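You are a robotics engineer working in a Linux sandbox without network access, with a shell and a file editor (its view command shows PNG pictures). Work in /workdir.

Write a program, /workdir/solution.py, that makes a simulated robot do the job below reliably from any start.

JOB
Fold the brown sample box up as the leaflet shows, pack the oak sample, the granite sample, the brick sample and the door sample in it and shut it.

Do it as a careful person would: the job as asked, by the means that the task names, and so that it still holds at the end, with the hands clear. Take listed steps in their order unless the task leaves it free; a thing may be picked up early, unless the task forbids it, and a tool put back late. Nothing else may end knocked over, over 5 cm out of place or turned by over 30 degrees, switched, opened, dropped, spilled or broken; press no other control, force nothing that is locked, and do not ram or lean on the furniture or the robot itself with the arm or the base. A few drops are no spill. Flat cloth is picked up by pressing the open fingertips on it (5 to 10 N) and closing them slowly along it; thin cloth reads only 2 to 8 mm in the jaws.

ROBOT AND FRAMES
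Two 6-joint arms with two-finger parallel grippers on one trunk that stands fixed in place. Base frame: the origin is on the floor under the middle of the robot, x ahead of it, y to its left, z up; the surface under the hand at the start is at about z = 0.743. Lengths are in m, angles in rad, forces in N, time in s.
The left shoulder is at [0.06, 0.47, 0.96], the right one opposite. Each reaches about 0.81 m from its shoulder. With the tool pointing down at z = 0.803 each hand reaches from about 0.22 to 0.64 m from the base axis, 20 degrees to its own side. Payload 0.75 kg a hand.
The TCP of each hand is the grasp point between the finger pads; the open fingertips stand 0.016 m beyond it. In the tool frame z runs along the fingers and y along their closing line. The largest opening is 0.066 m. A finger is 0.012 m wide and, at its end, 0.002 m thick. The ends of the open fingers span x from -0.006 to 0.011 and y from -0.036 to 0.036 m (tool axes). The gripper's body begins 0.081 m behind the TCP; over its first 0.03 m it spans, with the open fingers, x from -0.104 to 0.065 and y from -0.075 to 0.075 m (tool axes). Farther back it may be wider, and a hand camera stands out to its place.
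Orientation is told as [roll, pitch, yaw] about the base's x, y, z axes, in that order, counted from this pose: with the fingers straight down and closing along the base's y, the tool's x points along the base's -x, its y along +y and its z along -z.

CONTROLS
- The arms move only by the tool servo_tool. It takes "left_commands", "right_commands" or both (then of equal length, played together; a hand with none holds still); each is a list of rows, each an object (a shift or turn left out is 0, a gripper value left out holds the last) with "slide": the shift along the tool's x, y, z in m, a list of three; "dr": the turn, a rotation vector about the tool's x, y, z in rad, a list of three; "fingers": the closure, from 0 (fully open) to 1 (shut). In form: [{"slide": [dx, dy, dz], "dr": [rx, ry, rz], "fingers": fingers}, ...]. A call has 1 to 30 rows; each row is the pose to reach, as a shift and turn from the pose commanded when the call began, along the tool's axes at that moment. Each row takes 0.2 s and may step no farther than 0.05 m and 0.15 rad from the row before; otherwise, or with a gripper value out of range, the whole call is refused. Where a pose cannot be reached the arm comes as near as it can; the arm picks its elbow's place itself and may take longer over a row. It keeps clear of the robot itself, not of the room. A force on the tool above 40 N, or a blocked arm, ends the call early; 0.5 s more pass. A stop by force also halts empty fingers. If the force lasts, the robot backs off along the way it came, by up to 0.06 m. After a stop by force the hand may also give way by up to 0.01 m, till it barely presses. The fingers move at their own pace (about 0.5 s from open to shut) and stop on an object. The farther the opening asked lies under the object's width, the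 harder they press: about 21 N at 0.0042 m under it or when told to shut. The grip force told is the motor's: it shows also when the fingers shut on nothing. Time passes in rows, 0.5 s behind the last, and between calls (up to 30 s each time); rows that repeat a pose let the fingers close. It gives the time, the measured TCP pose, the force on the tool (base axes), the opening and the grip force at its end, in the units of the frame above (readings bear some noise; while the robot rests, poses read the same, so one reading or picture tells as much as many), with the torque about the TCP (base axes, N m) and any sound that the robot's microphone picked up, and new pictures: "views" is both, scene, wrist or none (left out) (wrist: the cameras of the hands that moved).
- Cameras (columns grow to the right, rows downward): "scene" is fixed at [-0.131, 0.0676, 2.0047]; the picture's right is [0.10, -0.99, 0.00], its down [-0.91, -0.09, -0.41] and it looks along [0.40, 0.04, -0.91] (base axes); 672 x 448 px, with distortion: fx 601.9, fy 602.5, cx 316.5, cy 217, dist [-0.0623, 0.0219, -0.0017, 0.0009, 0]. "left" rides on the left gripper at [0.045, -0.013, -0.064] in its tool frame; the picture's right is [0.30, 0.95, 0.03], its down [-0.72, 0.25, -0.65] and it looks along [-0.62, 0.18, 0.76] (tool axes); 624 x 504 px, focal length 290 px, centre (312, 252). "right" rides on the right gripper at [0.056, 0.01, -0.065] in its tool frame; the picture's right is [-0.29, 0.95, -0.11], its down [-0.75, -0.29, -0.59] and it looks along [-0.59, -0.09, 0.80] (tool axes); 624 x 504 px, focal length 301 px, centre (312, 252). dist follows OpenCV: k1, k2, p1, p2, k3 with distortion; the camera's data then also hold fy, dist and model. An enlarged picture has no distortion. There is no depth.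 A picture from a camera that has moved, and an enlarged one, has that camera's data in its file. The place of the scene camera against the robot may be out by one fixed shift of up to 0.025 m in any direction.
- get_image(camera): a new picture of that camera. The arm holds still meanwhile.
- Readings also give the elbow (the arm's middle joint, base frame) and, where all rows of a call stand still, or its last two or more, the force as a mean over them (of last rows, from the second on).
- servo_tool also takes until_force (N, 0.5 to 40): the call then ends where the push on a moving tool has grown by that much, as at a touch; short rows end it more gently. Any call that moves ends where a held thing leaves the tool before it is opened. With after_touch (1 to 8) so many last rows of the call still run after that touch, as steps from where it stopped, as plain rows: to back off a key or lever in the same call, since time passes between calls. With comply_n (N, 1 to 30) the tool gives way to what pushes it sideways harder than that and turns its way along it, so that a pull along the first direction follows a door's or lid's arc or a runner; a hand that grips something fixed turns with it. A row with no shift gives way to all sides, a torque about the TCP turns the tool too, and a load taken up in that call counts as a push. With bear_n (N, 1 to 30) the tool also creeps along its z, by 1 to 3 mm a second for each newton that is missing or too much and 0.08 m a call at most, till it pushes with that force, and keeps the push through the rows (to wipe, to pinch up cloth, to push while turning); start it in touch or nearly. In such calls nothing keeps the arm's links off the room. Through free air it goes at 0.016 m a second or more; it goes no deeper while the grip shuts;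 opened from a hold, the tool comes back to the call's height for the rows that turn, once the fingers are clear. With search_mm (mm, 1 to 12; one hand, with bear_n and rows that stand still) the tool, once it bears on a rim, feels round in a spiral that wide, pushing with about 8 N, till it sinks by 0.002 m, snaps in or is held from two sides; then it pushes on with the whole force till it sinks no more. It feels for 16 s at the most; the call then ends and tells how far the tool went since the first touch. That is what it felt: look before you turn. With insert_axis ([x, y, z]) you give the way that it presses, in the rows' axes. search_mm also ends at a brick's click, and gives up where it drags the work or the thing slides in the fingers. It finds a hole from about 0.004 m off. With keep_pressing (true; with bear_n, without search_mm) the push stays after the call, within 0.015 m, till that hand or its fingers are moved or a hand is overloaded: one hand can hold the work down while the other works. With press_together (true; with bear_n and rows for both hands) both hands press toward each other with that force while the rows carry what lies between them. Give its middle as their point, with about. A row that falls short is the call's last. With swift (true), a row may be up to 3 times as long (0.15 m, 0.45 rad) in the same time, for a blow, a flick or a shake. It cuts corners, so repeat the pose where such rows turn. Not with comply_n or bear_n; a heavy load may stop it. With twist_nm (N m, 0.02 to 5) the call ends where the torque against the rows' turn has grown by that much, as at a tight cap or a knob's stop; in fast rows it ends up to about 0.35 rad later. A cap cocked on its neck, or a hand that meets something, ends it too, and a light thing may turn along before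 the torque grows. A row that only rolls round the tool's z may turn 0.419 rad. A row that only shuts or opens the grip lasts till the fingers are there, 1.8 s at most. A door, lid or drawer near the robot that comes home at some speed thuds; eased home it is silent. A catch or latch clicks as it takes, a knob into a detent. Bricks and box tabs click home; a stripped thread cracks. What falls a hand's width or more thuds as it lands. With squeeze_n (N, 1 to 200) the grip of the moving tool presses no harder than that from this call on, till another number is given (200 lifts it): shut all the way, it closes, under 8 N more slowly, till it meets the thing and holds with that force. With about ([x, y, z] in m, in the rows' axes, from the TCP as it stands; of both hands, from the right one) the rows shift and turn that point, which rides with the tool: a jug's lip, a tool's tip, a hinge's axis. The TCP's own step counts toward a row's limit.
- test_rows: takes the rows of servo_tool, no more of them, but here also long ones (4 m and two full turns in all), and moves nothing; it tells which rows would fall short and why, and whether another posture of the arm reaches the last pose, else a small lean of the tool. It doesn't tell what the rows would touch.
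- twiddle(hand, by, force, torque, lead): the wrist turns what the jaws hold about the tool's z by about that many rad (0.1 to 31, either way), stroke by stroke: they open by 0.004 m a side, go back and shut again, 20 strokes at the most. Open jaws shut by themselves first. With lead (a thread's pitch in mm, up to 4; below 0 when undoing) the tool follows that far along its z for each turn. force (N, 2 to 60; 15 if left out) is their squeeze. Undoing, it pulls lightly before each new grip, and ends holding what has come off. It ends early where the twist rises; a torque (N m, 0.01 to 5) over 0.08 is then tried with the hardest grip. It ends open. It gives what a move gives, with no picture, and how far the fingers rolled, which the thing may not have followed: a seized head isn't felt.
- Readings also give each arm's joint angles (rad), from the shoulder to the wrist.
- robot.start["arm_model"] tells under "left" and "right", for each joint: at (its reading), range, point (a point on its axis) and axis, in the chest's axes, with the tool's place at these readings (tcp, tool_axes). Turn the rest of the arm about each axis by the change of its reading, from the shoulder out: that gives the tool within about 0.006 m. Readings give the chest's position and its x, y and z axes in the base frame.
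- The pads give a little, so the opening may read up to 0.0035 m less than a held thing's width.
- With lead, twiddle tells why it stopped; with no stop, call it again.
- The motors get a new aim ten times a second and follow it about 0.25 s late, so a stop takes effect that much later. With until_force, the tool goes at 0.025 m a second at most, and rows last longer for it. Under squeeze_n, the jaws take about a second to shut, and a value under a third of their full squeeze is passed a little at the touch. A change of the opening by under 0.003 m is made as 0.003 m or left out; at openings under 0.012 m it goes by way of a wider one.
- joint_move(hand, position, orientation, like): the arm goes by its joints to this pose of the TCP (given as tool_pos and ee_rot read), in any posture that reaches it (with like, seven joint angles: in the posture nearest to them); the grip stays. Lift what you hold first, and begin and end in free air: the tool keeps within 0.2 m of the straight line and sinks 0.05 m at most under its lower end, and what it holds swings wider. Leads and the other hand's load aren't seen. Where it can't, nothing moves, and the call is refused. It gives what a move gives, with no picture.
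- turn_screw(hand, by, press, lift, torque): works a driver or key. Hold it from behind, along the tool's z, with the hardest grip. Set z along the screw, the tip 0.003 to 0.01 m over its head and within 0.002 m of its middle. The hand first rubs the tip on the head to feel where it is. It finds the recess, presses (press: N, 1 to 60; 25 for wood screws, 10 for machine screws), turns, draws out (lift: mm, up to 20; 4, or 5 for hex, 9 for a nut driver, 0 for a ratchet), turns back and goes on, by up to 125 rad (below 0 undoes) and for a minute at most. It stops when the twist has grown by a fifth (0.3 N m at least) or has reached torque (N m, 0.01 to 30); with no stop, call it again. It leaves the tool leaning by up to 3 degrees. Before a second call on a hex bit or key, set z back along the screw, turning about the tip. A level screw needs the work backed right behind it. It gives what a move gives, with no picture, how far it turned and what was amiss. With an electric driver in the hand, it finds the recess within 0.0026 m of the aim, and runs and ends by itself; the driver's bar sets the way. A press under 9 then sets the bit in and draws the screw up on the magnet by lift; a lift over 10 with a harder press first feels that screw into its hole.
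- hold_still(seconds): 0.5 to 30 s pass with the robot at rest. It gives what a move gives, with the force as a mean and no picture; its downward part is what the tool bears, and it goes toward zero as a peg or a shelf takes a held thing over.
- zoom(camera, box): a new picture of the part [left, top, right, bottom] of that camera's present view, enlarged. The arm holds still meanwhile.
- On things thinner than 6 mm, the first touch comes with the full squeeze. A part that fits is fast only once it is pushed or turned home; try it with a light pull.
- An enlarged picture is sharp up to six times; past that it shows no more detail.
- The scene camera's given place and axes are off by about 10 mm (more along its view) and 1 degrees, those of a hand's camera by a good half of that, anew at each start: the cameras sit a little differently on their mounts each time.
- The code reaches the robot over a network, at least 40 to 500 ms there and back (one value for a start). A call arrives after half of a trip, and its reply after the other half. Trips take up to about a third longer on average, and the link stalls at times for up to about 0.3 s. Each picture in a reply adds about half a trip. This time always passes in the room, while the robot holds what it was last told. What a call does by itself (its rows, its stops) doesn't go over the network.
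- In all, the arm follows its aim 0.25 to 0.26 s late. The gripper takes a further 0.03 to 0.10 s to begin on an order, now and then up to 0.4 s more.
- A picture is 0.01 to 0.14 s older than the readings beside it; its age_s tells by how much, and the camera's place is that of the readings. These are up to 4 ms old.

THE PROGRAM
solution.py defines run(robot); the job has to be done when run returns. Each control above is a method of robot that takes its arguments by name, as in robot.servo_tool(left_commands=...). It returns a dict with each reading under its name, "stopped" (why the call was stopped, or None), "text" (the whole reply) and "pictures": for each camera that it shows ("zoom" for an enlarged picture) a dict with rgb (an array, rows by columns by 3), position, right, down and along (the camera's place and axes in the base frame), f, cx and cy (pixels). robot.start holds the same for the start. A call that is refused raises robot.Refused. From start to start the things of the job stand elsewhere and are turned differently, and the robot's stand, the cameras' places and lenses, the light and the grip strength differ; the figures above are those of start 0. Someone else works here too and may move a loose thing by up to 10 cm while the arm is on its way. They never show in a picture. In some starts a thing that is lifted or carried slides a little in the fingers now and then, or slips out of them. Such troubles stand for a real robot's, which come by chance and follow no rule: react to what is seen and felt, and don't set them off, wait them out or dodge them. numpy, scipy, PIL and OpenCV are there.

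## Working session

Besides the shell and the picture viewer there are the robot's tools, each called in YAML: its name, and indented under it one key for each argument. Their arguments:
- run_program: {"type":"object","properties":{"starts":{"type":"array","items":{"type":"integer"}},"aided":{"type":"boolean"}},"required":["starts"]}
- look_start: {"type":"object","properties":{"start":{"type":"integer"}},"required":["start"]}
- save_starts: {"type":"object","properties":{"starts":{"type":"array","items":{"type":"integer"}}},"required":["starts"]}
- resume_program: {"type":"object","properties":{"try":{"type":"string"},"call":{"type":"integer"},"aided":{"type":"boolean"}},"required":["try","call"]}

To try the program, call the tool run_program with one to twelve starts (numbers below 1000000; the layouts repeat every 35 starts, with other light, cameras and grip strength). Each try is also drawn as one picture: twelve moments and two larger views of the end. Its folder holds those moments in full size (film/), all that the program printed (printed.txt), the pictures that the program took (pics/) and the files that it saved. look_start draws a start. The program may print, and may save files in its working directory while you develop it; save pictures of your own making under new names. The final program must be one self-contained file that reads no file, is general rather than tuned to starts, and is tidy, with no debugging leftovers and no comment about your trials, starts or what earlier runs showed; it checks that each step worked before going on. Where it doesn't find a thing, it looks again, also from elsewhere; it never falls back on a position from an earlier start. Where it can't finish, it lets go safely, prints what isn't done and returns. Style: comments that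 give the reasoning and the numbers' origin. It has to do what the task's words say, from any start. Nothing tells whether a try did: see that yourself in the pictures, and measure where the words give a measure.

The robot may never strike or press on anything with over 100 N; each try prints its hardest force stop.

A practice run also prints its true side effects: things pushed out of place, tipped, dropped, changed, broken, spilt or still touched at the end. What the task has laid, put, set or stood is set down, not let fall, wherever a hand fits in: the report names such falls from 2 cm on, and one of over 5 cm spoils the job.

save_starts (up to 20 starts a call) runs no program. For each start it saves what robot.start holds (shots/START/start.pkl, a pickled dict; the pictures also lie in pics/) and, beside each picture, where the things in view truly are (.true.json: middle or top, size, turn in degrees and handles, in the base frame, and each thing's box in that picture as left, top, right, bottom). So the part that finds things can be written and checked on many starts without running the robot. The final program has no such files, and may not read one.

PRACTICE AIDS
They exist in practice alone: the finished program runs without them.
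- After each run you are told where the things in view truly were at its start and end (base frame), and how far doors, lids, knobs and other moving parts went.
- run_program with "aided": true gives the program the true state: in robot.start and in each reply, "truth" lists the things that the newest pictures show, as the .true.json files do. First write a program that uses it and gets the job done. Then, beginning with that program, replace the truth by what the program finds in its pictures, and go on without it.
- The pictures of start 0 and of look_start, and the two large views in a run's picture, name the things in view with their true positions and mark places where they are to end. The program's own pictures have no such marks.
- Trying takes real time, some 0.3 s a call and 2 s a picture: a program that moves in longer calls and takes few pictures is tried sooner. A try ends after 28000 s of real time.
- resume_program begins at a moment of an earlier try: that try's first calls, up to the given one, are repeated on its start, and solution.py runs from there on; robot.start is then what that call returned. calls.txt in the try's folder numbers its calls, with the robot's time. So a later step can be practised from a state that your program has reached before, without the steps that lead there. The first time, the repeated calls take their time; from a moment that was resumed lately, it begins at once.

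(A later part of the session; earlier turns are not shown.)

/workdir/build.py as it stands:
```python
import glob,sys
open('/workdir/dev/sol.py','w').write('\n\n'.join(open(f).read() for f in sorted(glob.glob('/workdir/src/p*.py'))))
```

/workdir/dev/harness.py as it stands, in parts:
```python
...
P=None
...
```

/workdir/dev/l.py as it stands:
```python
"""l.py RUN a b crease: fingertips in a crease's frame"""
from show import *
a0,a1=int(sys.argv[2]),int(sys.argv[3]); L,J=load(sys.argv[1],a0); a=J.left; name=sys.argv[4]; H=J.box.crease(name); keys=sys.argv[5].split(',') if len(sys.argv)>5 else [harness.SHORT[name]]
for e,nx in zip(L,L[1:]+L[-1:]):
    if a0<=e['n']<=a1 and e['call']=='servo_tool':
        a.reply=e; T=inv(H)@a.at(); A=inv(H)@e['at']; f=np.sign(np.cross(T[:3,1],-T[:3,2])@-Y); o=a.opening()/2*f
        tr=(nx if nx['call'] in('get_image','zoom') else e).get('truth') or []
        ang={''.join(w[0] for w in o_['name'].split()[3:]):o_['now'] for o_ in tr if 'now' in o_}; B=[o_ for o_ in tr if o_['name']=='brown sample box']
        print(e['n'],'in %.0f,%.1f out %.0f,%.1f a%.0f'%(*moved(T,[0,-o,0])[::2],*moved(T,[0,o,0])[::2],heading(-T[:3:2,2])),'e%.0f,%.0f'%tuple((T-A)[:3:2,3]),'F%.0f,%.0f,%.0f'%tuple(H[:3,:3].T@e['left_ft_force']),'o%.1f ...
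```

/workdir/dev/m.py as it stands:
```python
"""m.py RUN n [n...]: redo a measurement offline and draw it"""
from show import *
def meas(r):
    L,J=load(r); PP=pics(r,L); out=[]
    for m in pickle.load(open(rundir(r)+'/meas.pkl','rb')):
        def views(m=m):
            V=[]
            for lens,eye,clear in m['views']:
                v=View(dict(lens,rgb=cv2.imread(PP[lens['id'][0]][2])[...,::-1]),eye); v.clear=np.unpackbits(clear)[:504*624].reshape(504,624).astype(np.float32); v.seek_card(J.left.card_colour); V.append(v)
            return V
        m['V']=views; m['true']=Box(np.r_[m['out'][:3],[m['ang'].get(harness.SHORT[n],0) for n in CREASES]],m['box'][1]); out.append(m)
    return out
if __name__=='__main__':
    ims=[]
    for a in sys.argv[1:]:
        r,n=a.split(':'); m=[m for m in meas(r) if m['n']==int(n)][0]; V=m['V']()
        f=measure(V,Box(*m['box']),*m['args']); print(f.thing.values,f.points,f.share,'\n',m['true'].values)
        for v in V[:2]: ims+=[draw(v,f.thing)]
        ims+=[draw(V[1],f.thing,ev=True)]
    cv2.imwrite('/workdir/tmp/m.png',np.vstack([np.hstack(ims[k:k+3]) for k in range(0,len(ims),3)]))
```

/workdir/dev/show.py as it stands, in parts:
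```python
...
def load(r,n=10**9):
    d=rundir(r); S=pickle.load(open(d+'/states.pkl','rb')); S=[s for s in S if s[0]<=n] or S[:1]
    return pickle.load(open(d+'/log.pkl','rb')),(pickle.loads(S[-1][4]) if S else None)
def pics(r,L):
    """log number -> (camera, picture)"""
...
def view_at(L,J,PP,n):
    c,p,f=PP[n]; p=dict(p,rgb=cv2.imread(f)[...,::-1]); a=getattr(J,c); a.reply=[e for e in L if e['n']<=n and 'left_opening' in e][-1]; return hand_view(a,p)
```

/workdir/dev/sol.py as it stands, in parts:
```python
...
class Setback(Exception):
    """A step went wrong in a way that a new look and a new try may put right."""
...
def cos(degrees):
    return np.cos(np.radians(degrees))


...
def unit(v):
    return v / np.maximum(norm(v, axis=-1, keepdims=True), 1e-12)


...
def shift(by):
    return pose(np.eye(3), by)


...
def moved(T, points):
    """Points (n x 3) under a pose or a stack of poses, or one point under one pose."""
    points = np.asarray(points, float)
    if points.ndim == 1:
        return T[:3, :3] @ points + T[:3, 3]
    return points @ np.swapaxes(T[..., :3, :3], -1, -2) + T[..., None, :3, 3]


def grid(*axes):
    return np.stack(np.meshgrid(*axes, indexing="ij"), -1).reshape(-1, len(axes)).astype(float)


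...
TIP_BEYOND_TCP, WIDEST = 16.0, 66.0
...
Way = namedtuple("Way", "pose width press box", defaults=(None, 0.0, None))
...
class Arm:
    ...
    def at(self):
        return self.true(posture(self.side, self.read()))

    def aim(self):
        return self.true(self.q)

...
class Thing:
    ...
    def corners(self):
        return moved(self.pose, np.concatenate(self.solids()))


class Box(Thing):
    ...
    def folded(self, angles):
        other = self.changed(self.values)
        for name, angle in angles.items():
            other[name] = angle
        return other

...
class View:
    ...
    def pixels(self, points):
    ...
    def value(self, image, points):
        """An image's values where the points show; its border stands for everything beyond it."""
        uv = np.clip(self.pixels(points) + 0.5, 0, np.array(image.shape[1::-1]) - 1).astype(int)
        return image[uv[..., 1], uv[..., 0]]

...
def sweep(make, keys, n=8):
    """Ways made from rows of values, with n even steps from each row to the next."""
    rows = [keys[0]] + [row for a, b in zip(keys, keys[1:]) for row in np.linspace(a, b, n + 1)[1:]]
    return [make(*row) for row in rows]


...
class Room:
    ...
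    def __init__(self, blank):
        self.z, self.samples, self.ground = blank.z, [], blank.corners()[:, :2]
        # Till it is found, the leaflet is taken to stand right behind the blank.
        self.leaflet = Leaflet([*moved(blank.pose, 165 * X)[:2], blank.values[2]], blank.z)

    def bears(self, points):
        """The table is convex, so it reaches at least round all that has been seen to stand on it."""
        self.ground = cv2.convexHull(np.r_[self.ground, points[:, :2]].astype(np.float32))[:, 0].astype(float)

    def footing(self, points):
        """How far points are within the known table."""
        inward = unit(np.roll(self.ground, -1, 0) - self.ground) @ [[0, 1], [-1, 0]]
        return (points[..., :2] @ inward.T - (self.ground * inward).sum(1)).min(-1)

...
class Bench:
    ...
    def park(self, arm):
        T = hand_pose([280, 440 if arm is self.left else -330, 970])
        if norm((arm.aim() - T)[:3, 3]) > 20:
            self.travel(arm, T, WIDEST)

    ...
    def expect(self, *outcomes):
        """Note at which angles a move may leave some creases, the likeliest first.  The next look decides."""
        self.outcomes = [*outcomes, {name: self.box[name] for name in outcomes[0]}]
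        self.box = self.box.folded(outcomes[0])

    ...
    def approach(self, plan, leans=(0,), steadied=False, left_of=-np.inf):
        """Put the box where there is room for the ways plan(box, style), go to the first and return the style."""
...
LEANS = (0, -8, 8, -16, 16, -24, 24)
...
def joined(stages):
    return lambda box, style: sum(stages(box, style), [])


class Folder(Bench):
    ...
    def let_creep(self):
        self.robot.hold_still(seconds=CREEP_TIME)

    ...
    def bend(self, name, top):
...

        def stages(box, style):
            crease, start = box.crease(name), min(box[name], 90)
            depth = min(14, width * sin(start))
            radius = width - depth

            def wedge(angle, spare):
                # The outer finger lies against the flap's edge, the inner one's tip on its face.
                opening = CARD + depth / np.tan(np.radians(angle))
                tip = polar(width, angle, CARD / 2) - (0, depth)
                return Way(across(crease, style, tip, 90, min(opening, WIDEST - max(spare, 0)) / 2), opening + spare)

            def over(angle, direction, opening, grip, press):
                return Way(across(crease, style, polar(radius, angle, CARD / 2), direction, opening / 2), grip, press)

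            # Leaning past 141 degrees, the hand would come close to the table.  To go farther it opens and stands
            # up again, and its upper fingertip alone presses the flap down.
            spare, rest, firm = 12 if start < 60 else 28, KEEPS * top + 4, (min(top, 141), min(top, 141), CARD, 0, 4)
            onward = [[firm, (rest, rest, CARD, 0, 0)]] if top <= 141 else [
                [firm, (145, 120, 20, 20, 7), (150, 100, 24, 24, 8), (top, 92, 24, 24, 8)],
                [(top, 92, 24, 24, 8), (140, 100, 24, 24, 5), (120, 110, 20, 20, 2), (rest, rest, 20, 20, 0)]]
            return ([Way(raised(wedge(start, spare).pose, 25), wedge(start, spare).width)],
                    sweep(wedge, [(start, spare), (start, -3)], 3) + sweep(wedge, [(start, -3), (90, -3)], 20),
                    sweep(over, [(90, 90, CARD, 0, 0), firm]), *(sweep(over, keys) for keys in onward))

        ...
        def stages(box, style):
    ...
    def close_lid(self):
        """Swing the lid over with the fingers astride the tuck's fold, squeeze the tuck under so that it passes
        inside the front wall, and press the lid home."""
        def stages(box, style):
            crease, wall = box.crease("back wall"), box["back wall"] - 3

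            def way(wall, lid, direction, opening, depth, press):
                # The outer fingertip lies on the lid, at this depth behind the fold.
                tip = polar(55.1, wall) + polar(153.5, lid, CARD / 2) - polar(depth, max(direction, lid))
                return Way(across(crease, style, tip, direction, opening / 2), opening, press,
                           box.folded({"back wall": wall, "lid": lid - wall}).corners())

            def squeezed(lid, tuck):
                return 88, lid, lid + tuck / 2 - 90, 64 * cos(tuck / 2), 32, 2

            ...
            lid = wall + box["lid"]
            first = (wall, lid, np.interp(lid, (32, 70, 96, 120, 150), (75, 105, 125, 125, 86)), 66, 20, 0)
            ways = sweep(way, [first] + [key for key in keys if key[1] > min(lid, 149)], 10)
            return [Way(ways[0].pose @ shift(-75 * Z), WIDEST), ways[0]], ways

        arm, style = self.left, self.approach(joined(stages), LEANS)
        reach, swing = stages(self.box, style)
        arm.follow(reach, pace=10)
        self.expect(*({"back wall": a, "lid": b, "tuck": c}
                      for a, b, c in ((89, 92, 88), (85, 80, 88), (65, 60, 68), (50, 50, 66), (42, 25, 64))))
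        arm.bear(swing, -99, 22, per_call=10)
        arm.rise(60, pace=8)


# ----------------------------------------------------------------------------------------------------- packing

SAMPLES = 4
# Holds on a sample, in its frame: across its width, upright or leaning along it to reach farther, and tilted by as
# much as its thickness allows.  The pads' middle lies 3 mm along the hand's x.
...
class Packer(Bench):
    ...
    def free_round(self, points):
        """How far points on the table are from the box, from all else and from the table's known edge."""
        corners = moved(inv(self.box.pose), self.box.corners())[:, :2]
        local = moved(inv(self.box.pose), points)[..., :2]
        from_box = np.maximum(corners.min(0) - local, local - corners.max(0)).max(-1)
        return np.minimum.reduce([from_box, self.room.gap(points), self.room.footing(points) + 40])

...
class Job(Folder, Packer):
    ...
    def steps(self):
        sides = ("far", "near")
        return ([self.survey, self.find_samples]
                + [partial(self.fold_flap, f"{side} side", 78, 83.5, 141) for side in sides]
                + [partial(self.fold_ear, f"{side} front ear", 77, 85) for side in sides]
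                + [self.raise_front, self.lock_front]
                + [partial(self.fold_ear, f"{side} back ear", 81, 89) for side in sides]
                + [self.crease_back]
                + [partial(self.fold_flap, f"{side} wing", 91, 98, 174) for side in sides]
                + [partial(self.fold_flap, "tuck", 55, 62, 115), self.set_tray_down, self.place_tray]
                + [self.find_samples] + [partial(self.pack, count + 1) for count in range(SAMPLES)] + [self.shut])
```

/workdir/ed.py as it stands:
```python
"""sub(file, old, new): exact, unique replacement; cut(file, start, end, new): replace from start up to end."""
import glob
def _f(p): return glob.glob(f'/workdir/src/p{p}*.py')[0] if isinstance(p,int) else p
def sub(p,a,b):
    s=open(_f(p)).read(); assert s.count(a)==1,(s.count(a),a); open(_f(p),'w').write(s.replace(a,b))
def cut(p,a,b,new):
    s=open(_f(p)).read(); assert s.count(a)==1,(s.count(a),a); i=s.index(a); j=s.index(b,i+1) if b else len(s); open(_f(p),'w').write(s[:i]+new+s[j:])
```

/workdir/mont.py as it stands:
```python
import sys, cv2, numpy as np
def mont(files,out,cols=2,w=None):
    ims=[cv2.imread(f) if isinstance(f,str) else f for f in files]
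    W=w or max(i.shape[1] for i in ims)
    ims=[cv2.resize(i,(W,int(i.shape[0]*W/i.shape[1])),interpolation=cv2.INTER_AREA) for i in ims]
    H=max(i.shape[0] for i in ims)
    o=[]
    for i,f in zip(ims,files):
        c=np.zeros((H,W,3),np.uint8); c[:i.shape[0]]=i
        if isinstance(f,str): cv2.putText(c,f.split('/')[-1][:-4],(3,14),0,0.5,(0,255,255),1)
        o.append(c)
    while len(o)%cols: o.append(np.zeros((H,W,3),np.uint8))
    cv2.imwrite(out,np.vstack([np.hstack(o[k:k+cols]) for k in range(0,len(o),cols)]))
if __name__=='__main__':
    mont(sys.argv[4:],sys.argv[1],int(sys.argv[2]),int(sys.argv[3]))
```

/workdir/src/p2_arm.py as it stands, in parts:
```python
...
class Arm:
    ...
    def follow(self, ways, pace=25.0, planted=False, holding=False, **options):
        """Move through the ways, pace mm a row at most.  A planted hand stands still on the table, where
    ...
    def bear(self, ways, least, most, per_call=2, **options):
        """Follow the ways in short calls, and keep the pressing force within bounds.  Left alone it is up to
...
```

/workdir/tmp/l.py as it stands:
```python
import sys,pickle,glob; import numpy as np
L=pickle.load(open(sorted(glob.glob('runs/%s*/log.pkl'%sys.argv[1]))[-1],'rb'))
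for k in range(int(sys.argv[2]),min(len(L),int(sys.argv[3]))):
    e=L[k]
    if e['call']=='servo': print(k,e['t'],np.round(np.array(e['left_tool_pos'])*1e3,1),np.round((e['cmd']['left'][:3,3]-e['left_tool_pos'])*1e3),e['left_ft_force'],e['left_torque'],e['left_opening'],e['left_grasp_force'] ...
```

```bash
cd /workdir && python3 - <<'E'
from ed import *
sub(9,"+ [self.find_samples] + [partial(self.pack","+ [partial(self.pack")
E
python3 build.py
```

```text
(no output)
```

resume_program:
  try: "067_start11"
  call: 696
  aided: true

```text
start 11: the program ran to its end; ended at 2474 s after 247 calls; force stops 5, the hardest at 54 N; side effects: none; picture: runs/072_start11/film.png
truly, at the start (base frame, m): brown sample box middle [0.407, 0.134, 0.733], turned 0.0 degrees; oak sample middle [0.626, -0.083, 0.742], turned 39.0 degrees; brown sample box inside top [0.407, 0.135, 0.734], turned 0.0 degrees; granite sample middle [0.425, -0.229, 0.742], turned -29.0 degrees; brick sample middle [0.386, -0.139, 0.741], turned -52.0 degrees; door sample middle [0.524, -0.229, 0.74], turned -112.0 degrees; brown sample box back wall middle [0.406, 0.243, 0.733], turned to -0.0 degrees (shut 90.0, open 0.0); brown sample box left side middle [0.282, 0.133, 0.733], turned to 0.0 degrees (shut 90.0, open 0.0); brown sample box left back ear middle [0.282, 0.241, 0.733], turned to 0.0 degrees (shut 90.0, open 0.0); brown sample box front wall middle [0.407, 0.024, 0.733], turned to -0.0 degrees (shut 90.0, open 0.0); brown sample box right side middle [0.531, 0.134, 0.733], turned to 0.0 degrees (shut 90.0, open 0.0); brown sample box right back ear middle [0.53, 0.241, 0.733], turned to 0.0 degrees (shut 90.0, open 0.0); brown sample box wall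 top middle [0.407, -0.007, 0.733], turned to -0.0 degrees (shut 90.0, open 0.0); brown sample box left front ear middle [0.283, 0.026, 0.733], turned to -0.0 degrees (shut 90.0, open 0.0); brown sample box lid middle [0.406, 0.347, 0.733], turned to 0.0 degrees (shut 90.0, open 0.0); brown sample box right front ear middle [0.531, 0.026, 0.733], turned to -0.0 degrees (shut 90.0, open 0.0)
truly, at the end (base frame, m): brown sample box middle [0.409, 0.261, 0.733], turned 24.0 degrees; oak sample middle [0.456, 0.254, 0.745], turned -156.0 degrees; brown sample box inside top [0.408, 0.263, 0.734], turned 24.0 degrees; granite sample middle [0.356, 0.276, 0.745], turned -156.0 degrees; brick sample middle [0.432, 0.307, 0.744], turned 24.0 degrees; door sample middle [0.378, 0.219, 0.743], turned 23.0 degrees; brown sample box lid flap middle [0.375, 0.339, 0.934], turned to 56.2 degrees (shut 90.0, open 0.0); brown sample box left lid wing middle [0.291, 0.31, 0.849], turned to 100.0 degrees (shut 90.0, open 0.0); brown sample box lid middle [0.363, 0.365, 0.847], turned to 51.1 degrees (shut 90.0, open 0.0); brown sample box wall top middle [0.44, 0.189, 0.788], turned to 81.9 degrees (shut 90.0, open 0.0); brown sample box right lid wing middle [0.451, 0.381, 0.849], turned to 103.1 degrees (shut 90.0, open 0.0); brown sample box inner wall middle [0.439, 0.193, 0.761], turned to 97.3 degrees (shut 90.0, open 0.0); brown sample box front wall middle [0.442, 0.186, 0.76], turned to 89.5 degrees (shut 90.0, open 0.0); brown sample box left side middle [0.32, 0.222, 0.76], turned to 89.1 degrees (shut 90.0, open 0.0); brown sample box left back ear middle [0.315, 0.307, 0.761], turned to 87.3 degrees (shut 90.0, open 0.0); brown sample box right side middle [0.497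, 0.3, 0.76], turned to 90.8 degrees (shut 90.0, open 0.0)
truly, parts that move: brown sample box back wall turns from 90 (shut) to 0 (open) degrees: -0 at the start, -2 to 90.5 on the way, 44.6 at the end; brown sample box left side turns from 90 (shut) to 0 (open) degrees: 0 at the start, 0 to 138.4 on the way, 89.1 at the end; brown sample box left back ear turns from 90 (shut) to 0 (open) degrees: 0 at the start, -5.6 to 146.5 on the way, 87.3 at the end; brown sample box front wall turns from 90 (shut) to 0 (open) degrees: -0 at the start, -0.3 to 93.3 on the way, 89.5 at the end; brown sample box right side turns from 90 (shut) to 0 (open) degrees: 0 at the start, 0 to 139.4 on the way, 90.8 at the end; brown sample box right back ear turns from 90 (shut) to 0 (open) degrees: 0 at the start, -6.9 to 149.6 on the way, 89.2 at the end; brown sample box wall top turns from 90 (shut) to 0 (open) degrees: -0 at the start, -0 to 96.3 on the way, 81.9 at the end; brown sample box left front ear turns from 90 (shut) to 0 (open) degrees: -0 at the start, -5.5 to 141.5 on the way, 89.6 at the end
```

```bash
cd /workdir && ./lg 072 0 'fold_|steady|let_go'
```

```text
== 072_start11
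place_tray; choose [440 240 24] 0 1 lee 16; slide_to [440 240 24]; @710 443 239 24 fw=91/90 wt=90/82 iw=90/98 bw=34/35 lf=61/60 rs=91/91 ls=89/89 rfe=98/90 lfe=86/90 rbe=89/88 lbe=92/86 rlw=103/103 llw=100/101 0.93 F10
choose [443 239 24] 0 1 lee 15; pack 1; fetch right [ 388 -132 128] [3 0 7]; take right [ 388 -132 128] [3 0 7]; carry right [307 1 739]; lay_in_tray [310 0 150] [3 0 7]; take left [310 0 150] [3 0 7]; carry left [467 282 742]; @758 443 241 24 0.95 F10
pack 2; fetch right [ 428 -222 150] [3 0 7]; take right [ 428 -222 150] [3 0 7]; carry right [307 0 739]; lay_in_tray [310 0 180] [3 0 7]; take left [310 0 180] [3 0 7]; carry left [394 251 742]; @802 443 242 24 0.96 F7
pack 3; fetch right [629 -75 39] [ 5 -0 12]; take right [629 -75 39] [ 5 -0 12]; carry right [290 145 744]; lay_in_tray [290 140 90] [3 0 7]; take left [290 140 90] [3 0 7]; @830 SETBACK in take the fingers have not got hold of a sample
@835 443 241 24 0.93 F5; pack 3; find_samples; sample [ 527 -220 67 71 45 20] 102 0.87 True door d[4 8] -0 size[68 47 18]; sample [320 52 90 69 46 20] 97 0.82 True oak s d[0 8] 1 size[72 46 22]; lay_in_tray [320 52 90] [3 0 7]; take left [320 52 90] [3 0 7]; carry left [491 232 742]; @861 444 239 24 0.95 F8
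pack 4; fetch right [ 528 -221 68] [3 0 7]; take right [ 528 -221 68] [3 0 7]; carry right [310 3 739]; lay_in_tray [310 0 90] [3 0 7]; take left [310 0 90] [3 0 7]; carry left [414 193 742]; @904 445 235 25 0.95 F10
shut; close_lid; choose [410 260 24] 0 1 lee 22; slide_to [410 260 24]; @917 410 262 24 0.92 F9
choose [410 262 24] 0 1 lee 23; in_place 0.79; @943 405 269 24 fw=88/90 bw=49/45 l=47/51 lf=59/56 lfe=83/90 llw=92/100 0.69 F29
@943 DONE 405 269 24; real 489s cpu 55s
```

```bash
cd /workdir && ./py dev/l.py 072_start11 920 937 "back wall" bw,l,lf,rlw,llw,rs,ls,rbe,lbe | sed 's/ t0//'; sed -i 's/f=measure(V,Box(\*m\[.box.\]),\*m\[.args.\])/f=measure(V,Box(*m["box"]),*(m["args"]+(130,30))[:3])/' dev/m.py; cat > tmp/a.py <<'E'
from show import *
r='072_start11'; L,J=load(r); PP=pics(r,L); ns=sorted(PP); print(ns)
sel=[n for n in ns if 899<n<=904]+[n for n in ns if 936<n<=939]+[n for n in ns if 818<n<830]+[n for n in ns if 803<n<812]
ims=[cv2.resize(cv2.imread(PP[n][2]),None,fx=.75,fy=.75) for n in sel[:6]]; print(sel)
cv2.imwrite('tmp/m.png',np.vstack([np.hstack(ims[:3]),np.hstack(ims[3:])]))
E
./py tmp/a.py
```

```text
920 in 128,179.6 out 192,162.6 a75 e-0,1 F0,-1,2 o66.1 g0 35 -1 60 103 100 91 89 87 84 B-88,-0,-0
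921 in 109,108.6 out 173,91.5 a75 e0,2 F0,-2,2 o66.1 g0 35 -1 60 103 100 91 89 87 84 B-88,-0,-0
922 in 25,156.4 out 89,170.1 a102 e-1,-1 F2,3,-1 o66.1 g0 64 2 60 103 100 91 89 88 88 B-88,-0,-0
923 in -55,154.5 out 0,190.6 a123 e0,-1 F5,2,0 o66.1 g0 89 6 60 103 100 91 89 90 90 B-88,-0,-0
924 in -117,135.5 out -62,173.3 a125 e2,-2 F8,3,0 o66.1 g0 90 28 60 103 100 91 B-88,-0,-0
925 in -161,126.3 out -100,150.6 a112 e-0,-1 F-7,-4,0 o66.1 g0 46 60 103 100 91 89 B-89,0,-0
926 in -183,127.0 out -117,125.7 a89 e0,-2 F-5,-3,0 o66.1 g0 59 60 103 100 91 89 B-89,0,-0
927 in -165,119.9 out -106,117.7 a88 e-1,-0 F-5,-3,-0 o58.9 g0 60 60 103 100 91 89 B-89,0,-0
928 in -152,102.2 out -106,112.6 a103 e-1,-1 F4,2,1 o47.3 g0 69 76 103 100 91 89 B-89,0,-0
929 in -143,91.5 out -108,108.7 a116 e-2,-1 F4,2,2 o38.9 g1 71 89 103 100 91 89 B-83,1,-0
930 in -147,73.2 out -117,96.5 a128 e-3,6 F8,5,13 o38.0 g8 74 90 103 100 91 89 B-82,1,-0
931 in -156,61.7 out -117,81.4 a117 e-1,-3 F-5,-2,-1 o44.1 g1 82 67 103 100 91 89 B-81,2,-0
932 in -171,56.0 out -118,67.6 a102 e0,-4 F-6,-3,1 o54.2 g1 84 48 103 100 91 89 B-81,2,-0
933 in -176,50.2 out -118,61.4 a101 e3,5 F10,5,26 o59.4 g6 87 25 103 100 91 89 B-81,2,-0
934 in -176,50.0 out -118,61.4 a101 e4,6 F13,5,25 o59.4 g6 87 25 103 100 91 89 B-81,2,-0
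935 in -183,104.0 out -123,114.7 a100 e-2,0 F-1,-1,-3 o60.9 g0 71 44 103 100 91 89 B-82,1,-0
936 in -120,218.2 out -54,217.9 a90 e-0,1 F0,-0,2 o65.8 g0 49 50 45 103 100 89 87 B-82,1,-0
[700, 708, 710, 712, 717, 740, 756, 758, 762, 785, 800, 802, 805, 827, 833, 835, 838, 840, 843, 847, 859, 861, 864, 889, 902, 904, 907, 915, 917, 919, 937, 939, 941, 943]
[902, 904, 937, 939, 827, 805]
```

View /workdir/tmp/m.png

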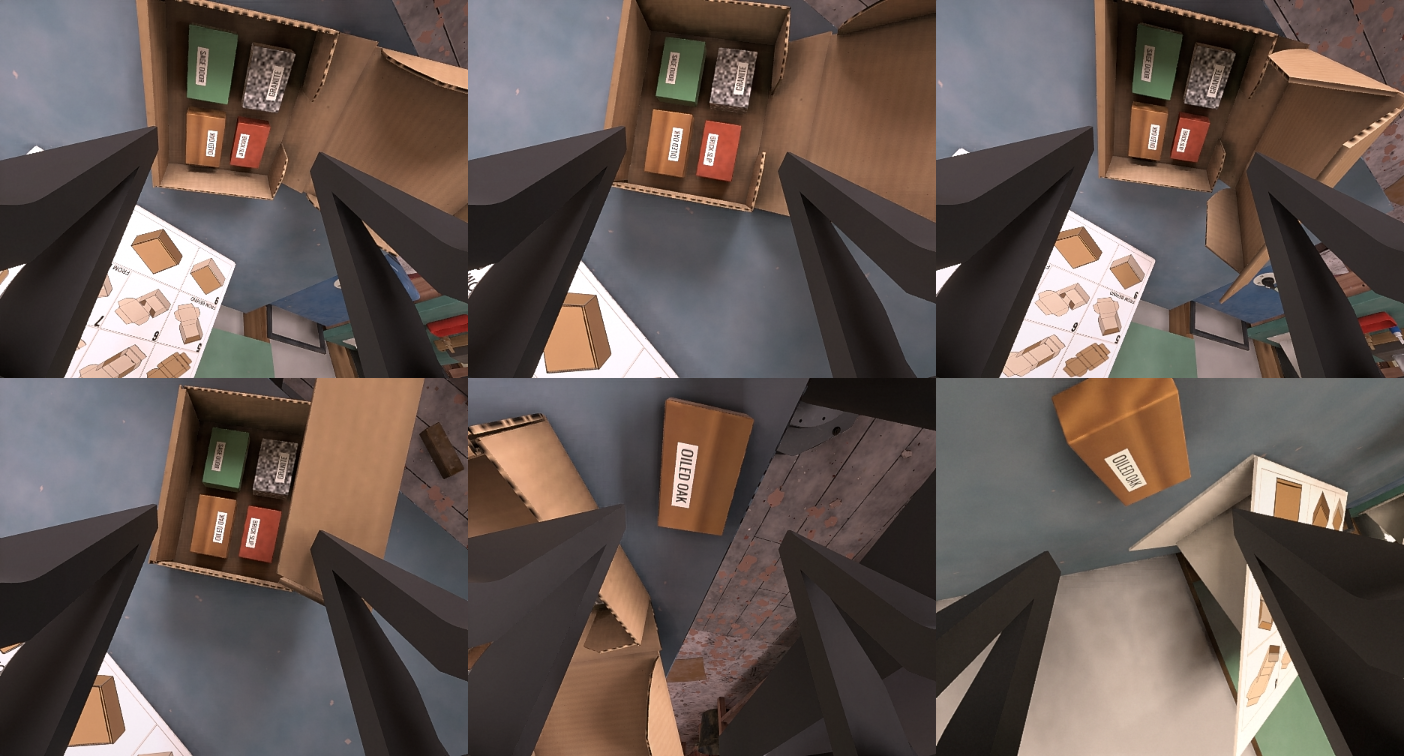

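```bash
cd /workdir && cat > tmp/a.py <<'E'
from show import *
r='067_start11'; L,J=load(r); PP=pics(r,L); lf=J.room.leaflet; best=None
u,v=np.meshgrid(np.linspace(205,-205,1000),np.linspace(296,0,720)); P=moved(lf.pose,(v[...,None]*unit(np.array([150,0,255.]))+u[...,None]*Y).reshape(-1,3))
acc=np.zeros((720,1000,3),np.uint8); q=np.zeros((720,1000))
for n in PP:
    if PP[n][0]=='scene': continue
    V=view_at(L,J,PP,n); ok=(V.value(V.clear,P[::50])>0).mean()
    if best is None or ok>best[0]: best=(ok,n)
print(best)
E
./py tmp/a.py; ls runs/00[0-9]*/pics/*zoom*.png | head
```

```text
(np.float64(0.9959722222222223), 39)
runs/002_start1/pics/001_zoom.png
runs/002_start1/pics/002_zoom.png
runs/002_start1/pics/003_zoom.png
runs/002_start1/pics/004_zoom.png
runs/002_start1/pics/005_zoom.png
runs/002_start1/pics/006_zoom.png
runs/002_start1/pics/007_zoom.png
runs/002_start1/pics/008_zoom.png
runs/002_start1/pics/009_zoom.png
runs/002_start1/pics/010_zoom.png
```

```bash
cd /workdir && cat >> tmp/a.py <<'E'
V=view_at(L,J,PP,39); uv=V.pixels(P).reshape(720,1000,2).astype(np.float32); a=cv2.remap(cv2.imread(PP[39][2]),uv[...,0],uv[...,1],cv2.INTER_CUBIC); cv2.imwrite('tmp/m.png',a)
E
sed -i 's/^for n in PP:/for n in [39]:/' tmp/a.py; ./py tmp/a.py
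```

```text
(np.float64(0.9959722222222223), 39)
```

View /workdir/tmp/m.png

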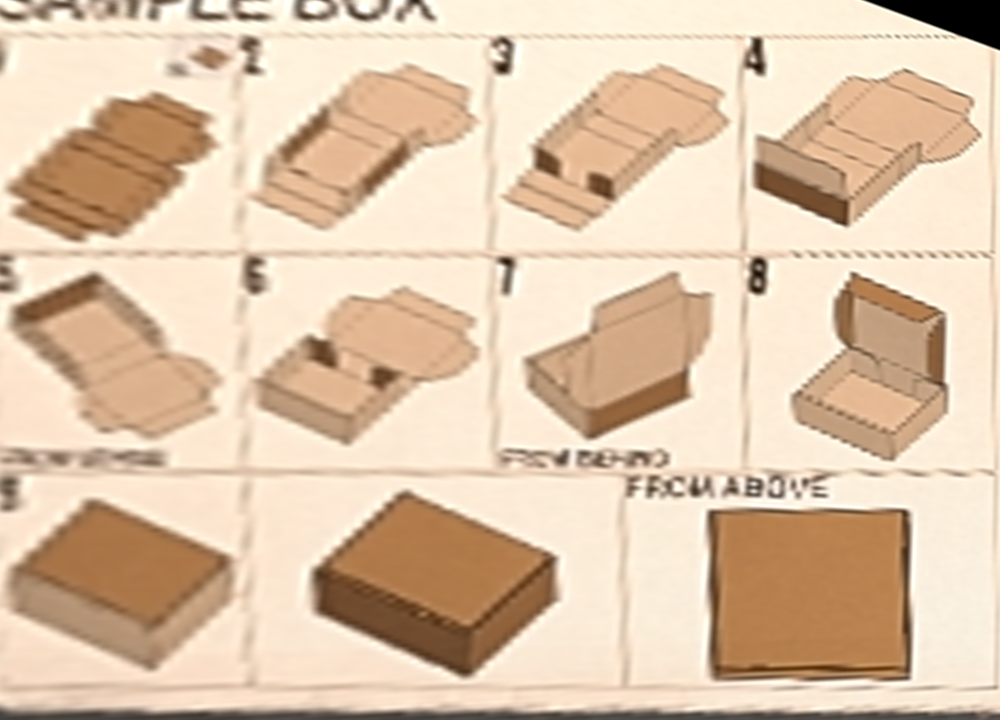

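```bash
cd /workdir && python3 - <<'E'
from ed import *
cut(8,'''        """Swing the lid over with''','''        def stages(box, style):
            crease, wall = box.crease("back wall")''','''        """Swing the lid over with the fingers astride the tuck's fold, squeeze the tuck under so that it passes
        inside the front wall, and press the lid home.  The right hand keeps the box from sliding meanwhile."""
''')
sub(8,'''                # The outer fingertip lies on the lid, at this depth behind the fold.''','''                # The outer fingertip lies on the lid at this depth behind the fold, aside from the right hand.''')
sub(8,'''direction, opening / 2), opening, press,
                           box.folded({"back wall"''','''direction, opening / 2, -48 * style.flip), opening, press,
                           box.folded({"back wall"''')
cut(8,'''                return 88, lid, lid + tuck''','''        self.expect(*({"back wall": a''','''                return 88, lid, lid + tuck / 2 - 88, 66 * cos(tuck / 2), 31, 0

            lid = wall + box["lid"]
            first = (wall, lid, np.interp(lid, (32, 70, 96, 120, 150), (75, 105, 125, 125, 86)), 66, 20, 0)
            keys = [(70, 70, 105, 66, 20, 0), (94, 94, 125, 66, 20, 1), (94, 120, 125, 66, 20, 2),
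                    (91, 138, 110, 66, 16, 0), (91, 150, 86, 66, 16, 1), (89, 150, 91, 59, 31, 1),
                    squeezed(152, 85), squeezed(154, 110), squeezed(166, 110)]
            ways = sweep(way, [first] + [key for key in keys if key[1] > min(lid, 149)], 10)
            return ([Way(ways[0].pose @ shift(-75 * Z), WIDEST), ways[0]], ways,
                    sweep(way, [keys[-1], (88, 168, 115, 46, 31, 2)]),
                    sweep(way, [(88, 168, 115, 46, 31, 2), (88, 174, 100, 55, 31, 5), (90, 181, 100, 60, 31, 12)]))

        arm, style = self.left, self.approach(joined(stages), LEANS, steadied=True)
        reach, swing, ease, home = stages(self.box, style)
        arm.follow(reach, pace=10)
''')
sub(8,'''        arm.bear(swing, -99, 22, per_call=10)
''','''        arm.bear(swing, -99, 22, per_call=10)
        if (arm.at() - arm.aim())[2, 3] > 6:  # Its edge should now be 10 mm below the top of the wall.
            raise Setback("the tuck has landed on the front wall")
        arm.follow(ease)
        self.park(self.right)
        arm.bear(home, -99, 22, per_call=6)
        self.let_creep()
''')
sub(9,'''self.room.footing(points) + 40]''','''self.room.footing(points) + 10]''')
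sub(9,'''"tuck", 55, 62, 115''','''"tuck", 58, 65, 115''')
sub(6,'''        self.z, self.samples, self.ground = blank.z, [], blank.corners()[:, :2]
''','''        # The blank's rim may stand out a little over the table's edge.
        self.z, self.samples, self.ground = blank.z, [], 0.9 * blank.corners()[:, :2] + 0.1 * blank.values[:2]
        self.bears(self.ground)
''')
E
python3 build.py; cat > tmp/a.py <<'E'
from m import *
r='072_start11'; L,J=load(r); ims=[]
for m in meas(r):
    if m['n'] in (758,861,904):
        for V in m['V']():
            t=np.log(V.rgb/J.left.card_colour); o=[]
            for s in J.packed:
                P=moved(s.pose,grid(range(-26,27,4),range(-16,17,4),[20])); P=P[V.value(V.clear,P)>0]
                a=V.value(t,P); o.append('r%.2f g%.2f'%(np.median(a@(1,0,-1)),np.median(a@(-.5,1,-.5)))+' u%.2f'%np.mean((abs(a@(1,0,-1))>.3)|(abs(a@(-.5,1,-.5))>.15)) if len(P) else '-')
            print(m['n'],' | '.join(o))
        ims.append(np.clip(128+128*np.dstack([t@(1,0,-1)]*3),0,255).astype(np.uint8))
cv2.imwrite('tmp/m.png',cv2.resize(np.hstack(ims),None,fx=.7,fy=.7))
E
./py tmp/a.py
```

```text
758 r0.46 g-0.23 u0.92 | r0.09 g0.00 u0.00 | r0.01 g-0.00 u0.00 | r0.12 g0.00 u0.00
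758 r0.47 g-0.23 u0.99 | r0.08 g-0.00 u0.00 | r0.01 g-0.00 u0.00 | r0.12 g0.01 u0.00
861 r0.46 g-0.23 u0.95 | r-0.34 g-0.03 u0.70 | r0.31 g0.02 u0.79 | r0.13 g0.00 u0.00
861 r0.46 g-0.23 u1.00 | r-0.34 g-0.02 u0.73 | r0.28 g0.01 u0.48 | r0.12 g0.00 u0.00
904 r0.47 g-0.23 u1.00 | r-0.35 g-0.02 u0.75 | r0.28 g0.01 u0.49 | r-0.40 g0.26 u0.95
904 r0.45 g-0.23 u0.94 | r-0.33 g-0.03 u0.71 | r0.30 g0.02 u0.77 | r-0.38 g0.27 u0.95
```

View /workdir/tmp/m.png

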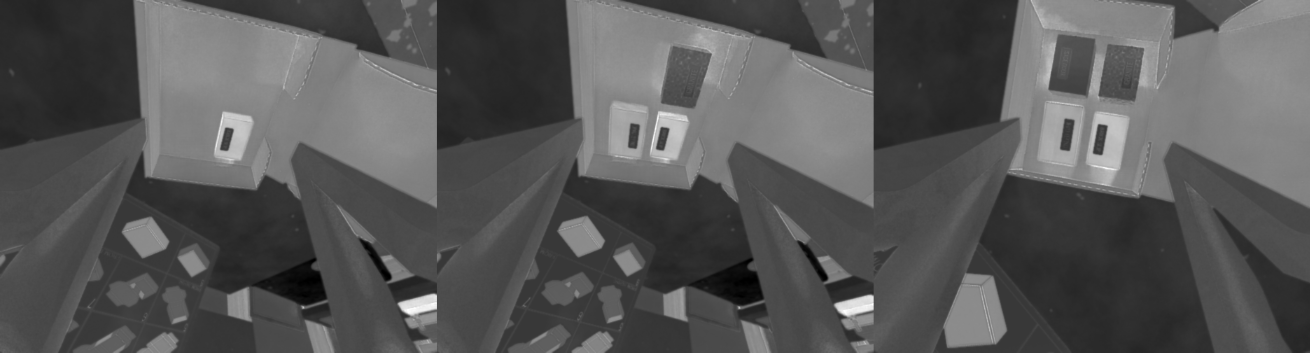

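resume_program:
  try: "072_start11"
  call: 904
  aided: true

```text
start 11: the program ran to its end; ended at 2582 s after 73 calls; force stops 0; side effects: none; picture: runs/073_start11/film.png
truly, at the start (base frame, m): brown sample box middle [0.407, 0.134, 0.733], turned 0.0 degrees; oak sample middle [0.626, -0.083, 0.742], turned 39.0 degrees; brown sample box inside top [0.407, 0.135, 0.734], turned 0.0 degrees; granite sample middle [0.425, -0.229, 0.742], turned -29.0 degrees; brick sample middle [0.386, -0.139, 0.741], turned -52.0 degrees; door sample middle [0.524, -0.229, 0.74], turned -112.0 degrees; brown sample box back wall middle [0.406, 0.243, 0.733], turned to -0.0 degrees (shut 90.0, open 0.0); brown sample box left side middle [0.282, 0.133, 0.733], turned to 0.0 degrees (shut 90.0, open 0.0); brown sample box left back ear middle [0.282, 0.241, 0.733], turned to 0.0 degrees (shut 90.0, open 0.0); brown sample box front wall middle [0.407, 0.024, 0.733], turned to -0.0 degrees (shut 90.0, open 0.0); brown sample box right side middle [0.531, 0.134, 0.733], turned to 0.0 degrees (shut 90.0, open 0.0); brown sample box right back ear middle [0.53, 0.241, 0.733], turned to 0.0 degrees (shut 90.0, open 0.0); brown sample box wall top middle [0.407, -0.007, 0.733], turned to -0.0 degrees (shut 90.0, open 0.0); brown sample box left front ear middle [0.283, 0.026, 0.733], turned to -0.0 degrees (shut 90.0, open 0.0); brown sample box lid middle [0.406, 0.347, 0.733], turned to 0.0 degrees (shut 90.0, open 0.0); brown sample box right front ear middle [0.531, 0.026, 0.733], turned to -0.0 degrees (shut 90.0, open 0.0)
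truly, at the end (base frame, m): brown sample box middle [0.385, 0.255, 0.733], turned 16.0 degrees; brown sample box lid middle [0.383, 0.262, 0.784], turned to 94.6 degrees (shut 90.0, open 0.0); brown sample box wall top middle [0.406, 0.18, 0.788], turned to 83.0 degrees (shut 90.0, open 0.0); brown sample box left lid wing middle [0.298, 0.236, 0.763], turned to 99.5 degrees (shut 90.0, open 0.0); brown sample box left side middle [0.292, 0.23, 0.76], turned to 90.8 degrees (shut 90.0, open 0.0); brown sample box inner wall middle [0.405, 0.184, 0.761], turned to 96.2 degrees (shut 90.0, open 0.0); brown sample box lid flap middle [0.403, 0.188, 0.758], turned to 85.3 degrees (shut 90.0, open 0.0); brown sample box front wall middle [0.407, 0.177, 0.76], turned to 89.5 degrees (shut 90.0, open 0.0); brown sample box left back ear middle [0.299, 0.313, 0.76], turned to 89.5 degrees (shut 90.0, open 0.0); brown sample box back wall middle [0.362, 0.335, 0.76], turned to 87.9 degrees (shut 90.0, open 0.0); brown sample box right side middle [0.477, 0.281, 0.76], turned to 90.5 degrees (shut 90.0, open 0.0); air scrubber switch middle [0.44, -0.43, 0.603], turned to -0.0 degrees (shut 0.0, open 50.0)
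truly, parts that move: brown sample box back wall turns from 90 (shut) to 0 (open) degrees: -0 at the start, -0 to 90.5 on the way, 87.9 at the end; brown sample box left side turns from 90 (shut) to 0 (open) degrees: 0 at the start, 0 to 90.8 on the way, 90.8 at the end; brown sample box left back ear turns from 90 (shut) to 0 (open) degrees: 0 at the start, 0 to 105.2 on the way, 89.5 at the end; brown sample box front wall turns from 90 (shut) to 0 (open) degrees: -0 at the start, -0 to 89.6 on the way, 89.5 at the end; brown sample box right side turns from 90 (shut) to 0 (open) degrees: 0 at the start, 0 to 90.8 on the way, 90.5 at the end; brown sample box right back ear turns from 90 (shut) to 0 (open) degrees: 0 at the start, 0 to 90 on the way, 89.5 at the end; brown sample box wall top turns from 90 (shut) to 0 (open) degrees: -0 at the start, -0 to 83 on the way, 83 at the end; brown sample box left front ear turns from 90 (shut) to 0 (open) degrees: -0 at the start, -0 to -0 on the way, -0 at the end
```

```bash
cd /workdir && ls && wc -l src/*.py && ./lg 073 | head -120
```

```text
build.py
dev
ed.py
last.sh
lg
mont.py
pics
py
runs
shots
solution.py
src
start0
tmp
  119 src/p1_geometry.py
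  232 src/p2_arm.py
  116 src/p3_things.py
  196 src/p4_vision.py
  135 src/p5_finding.py
  114 src/p6_room.py
  243 src/p7_bench.py
  279 src/p8_folding.py
  291 src/p9_job.py
 1725 total
== 073_start11
shut; close_lid; slide_to [380 260 16]; @917 381 261 15 fw=90/90 wt=90/82 iw=90/97 bw=35/35 lf=61/60 rs=91/90 ls=88/89 rfe=98/90 lfe=86/90 rbe=89/87 lbe=92/84 rlw=103/103 llw=100/100 0.90 F10
@937 SETBACK in close_lid the tuck has landed on the front wall; @946 381 262 16 bw=40/43 l=42/37 lf=56/61 rbe=89/89 lbe=92/87 rlw=101/103 0.93 F19
shut; close_lid; @977 381 267 16 fw=83/90 bw=94/88 l=84/95 lf=78/85 ls=91/91 lfe=78/90 lbe=89/90 0.93 F19
@977 DONE 381 267 16; real 249s cpu 37s
```

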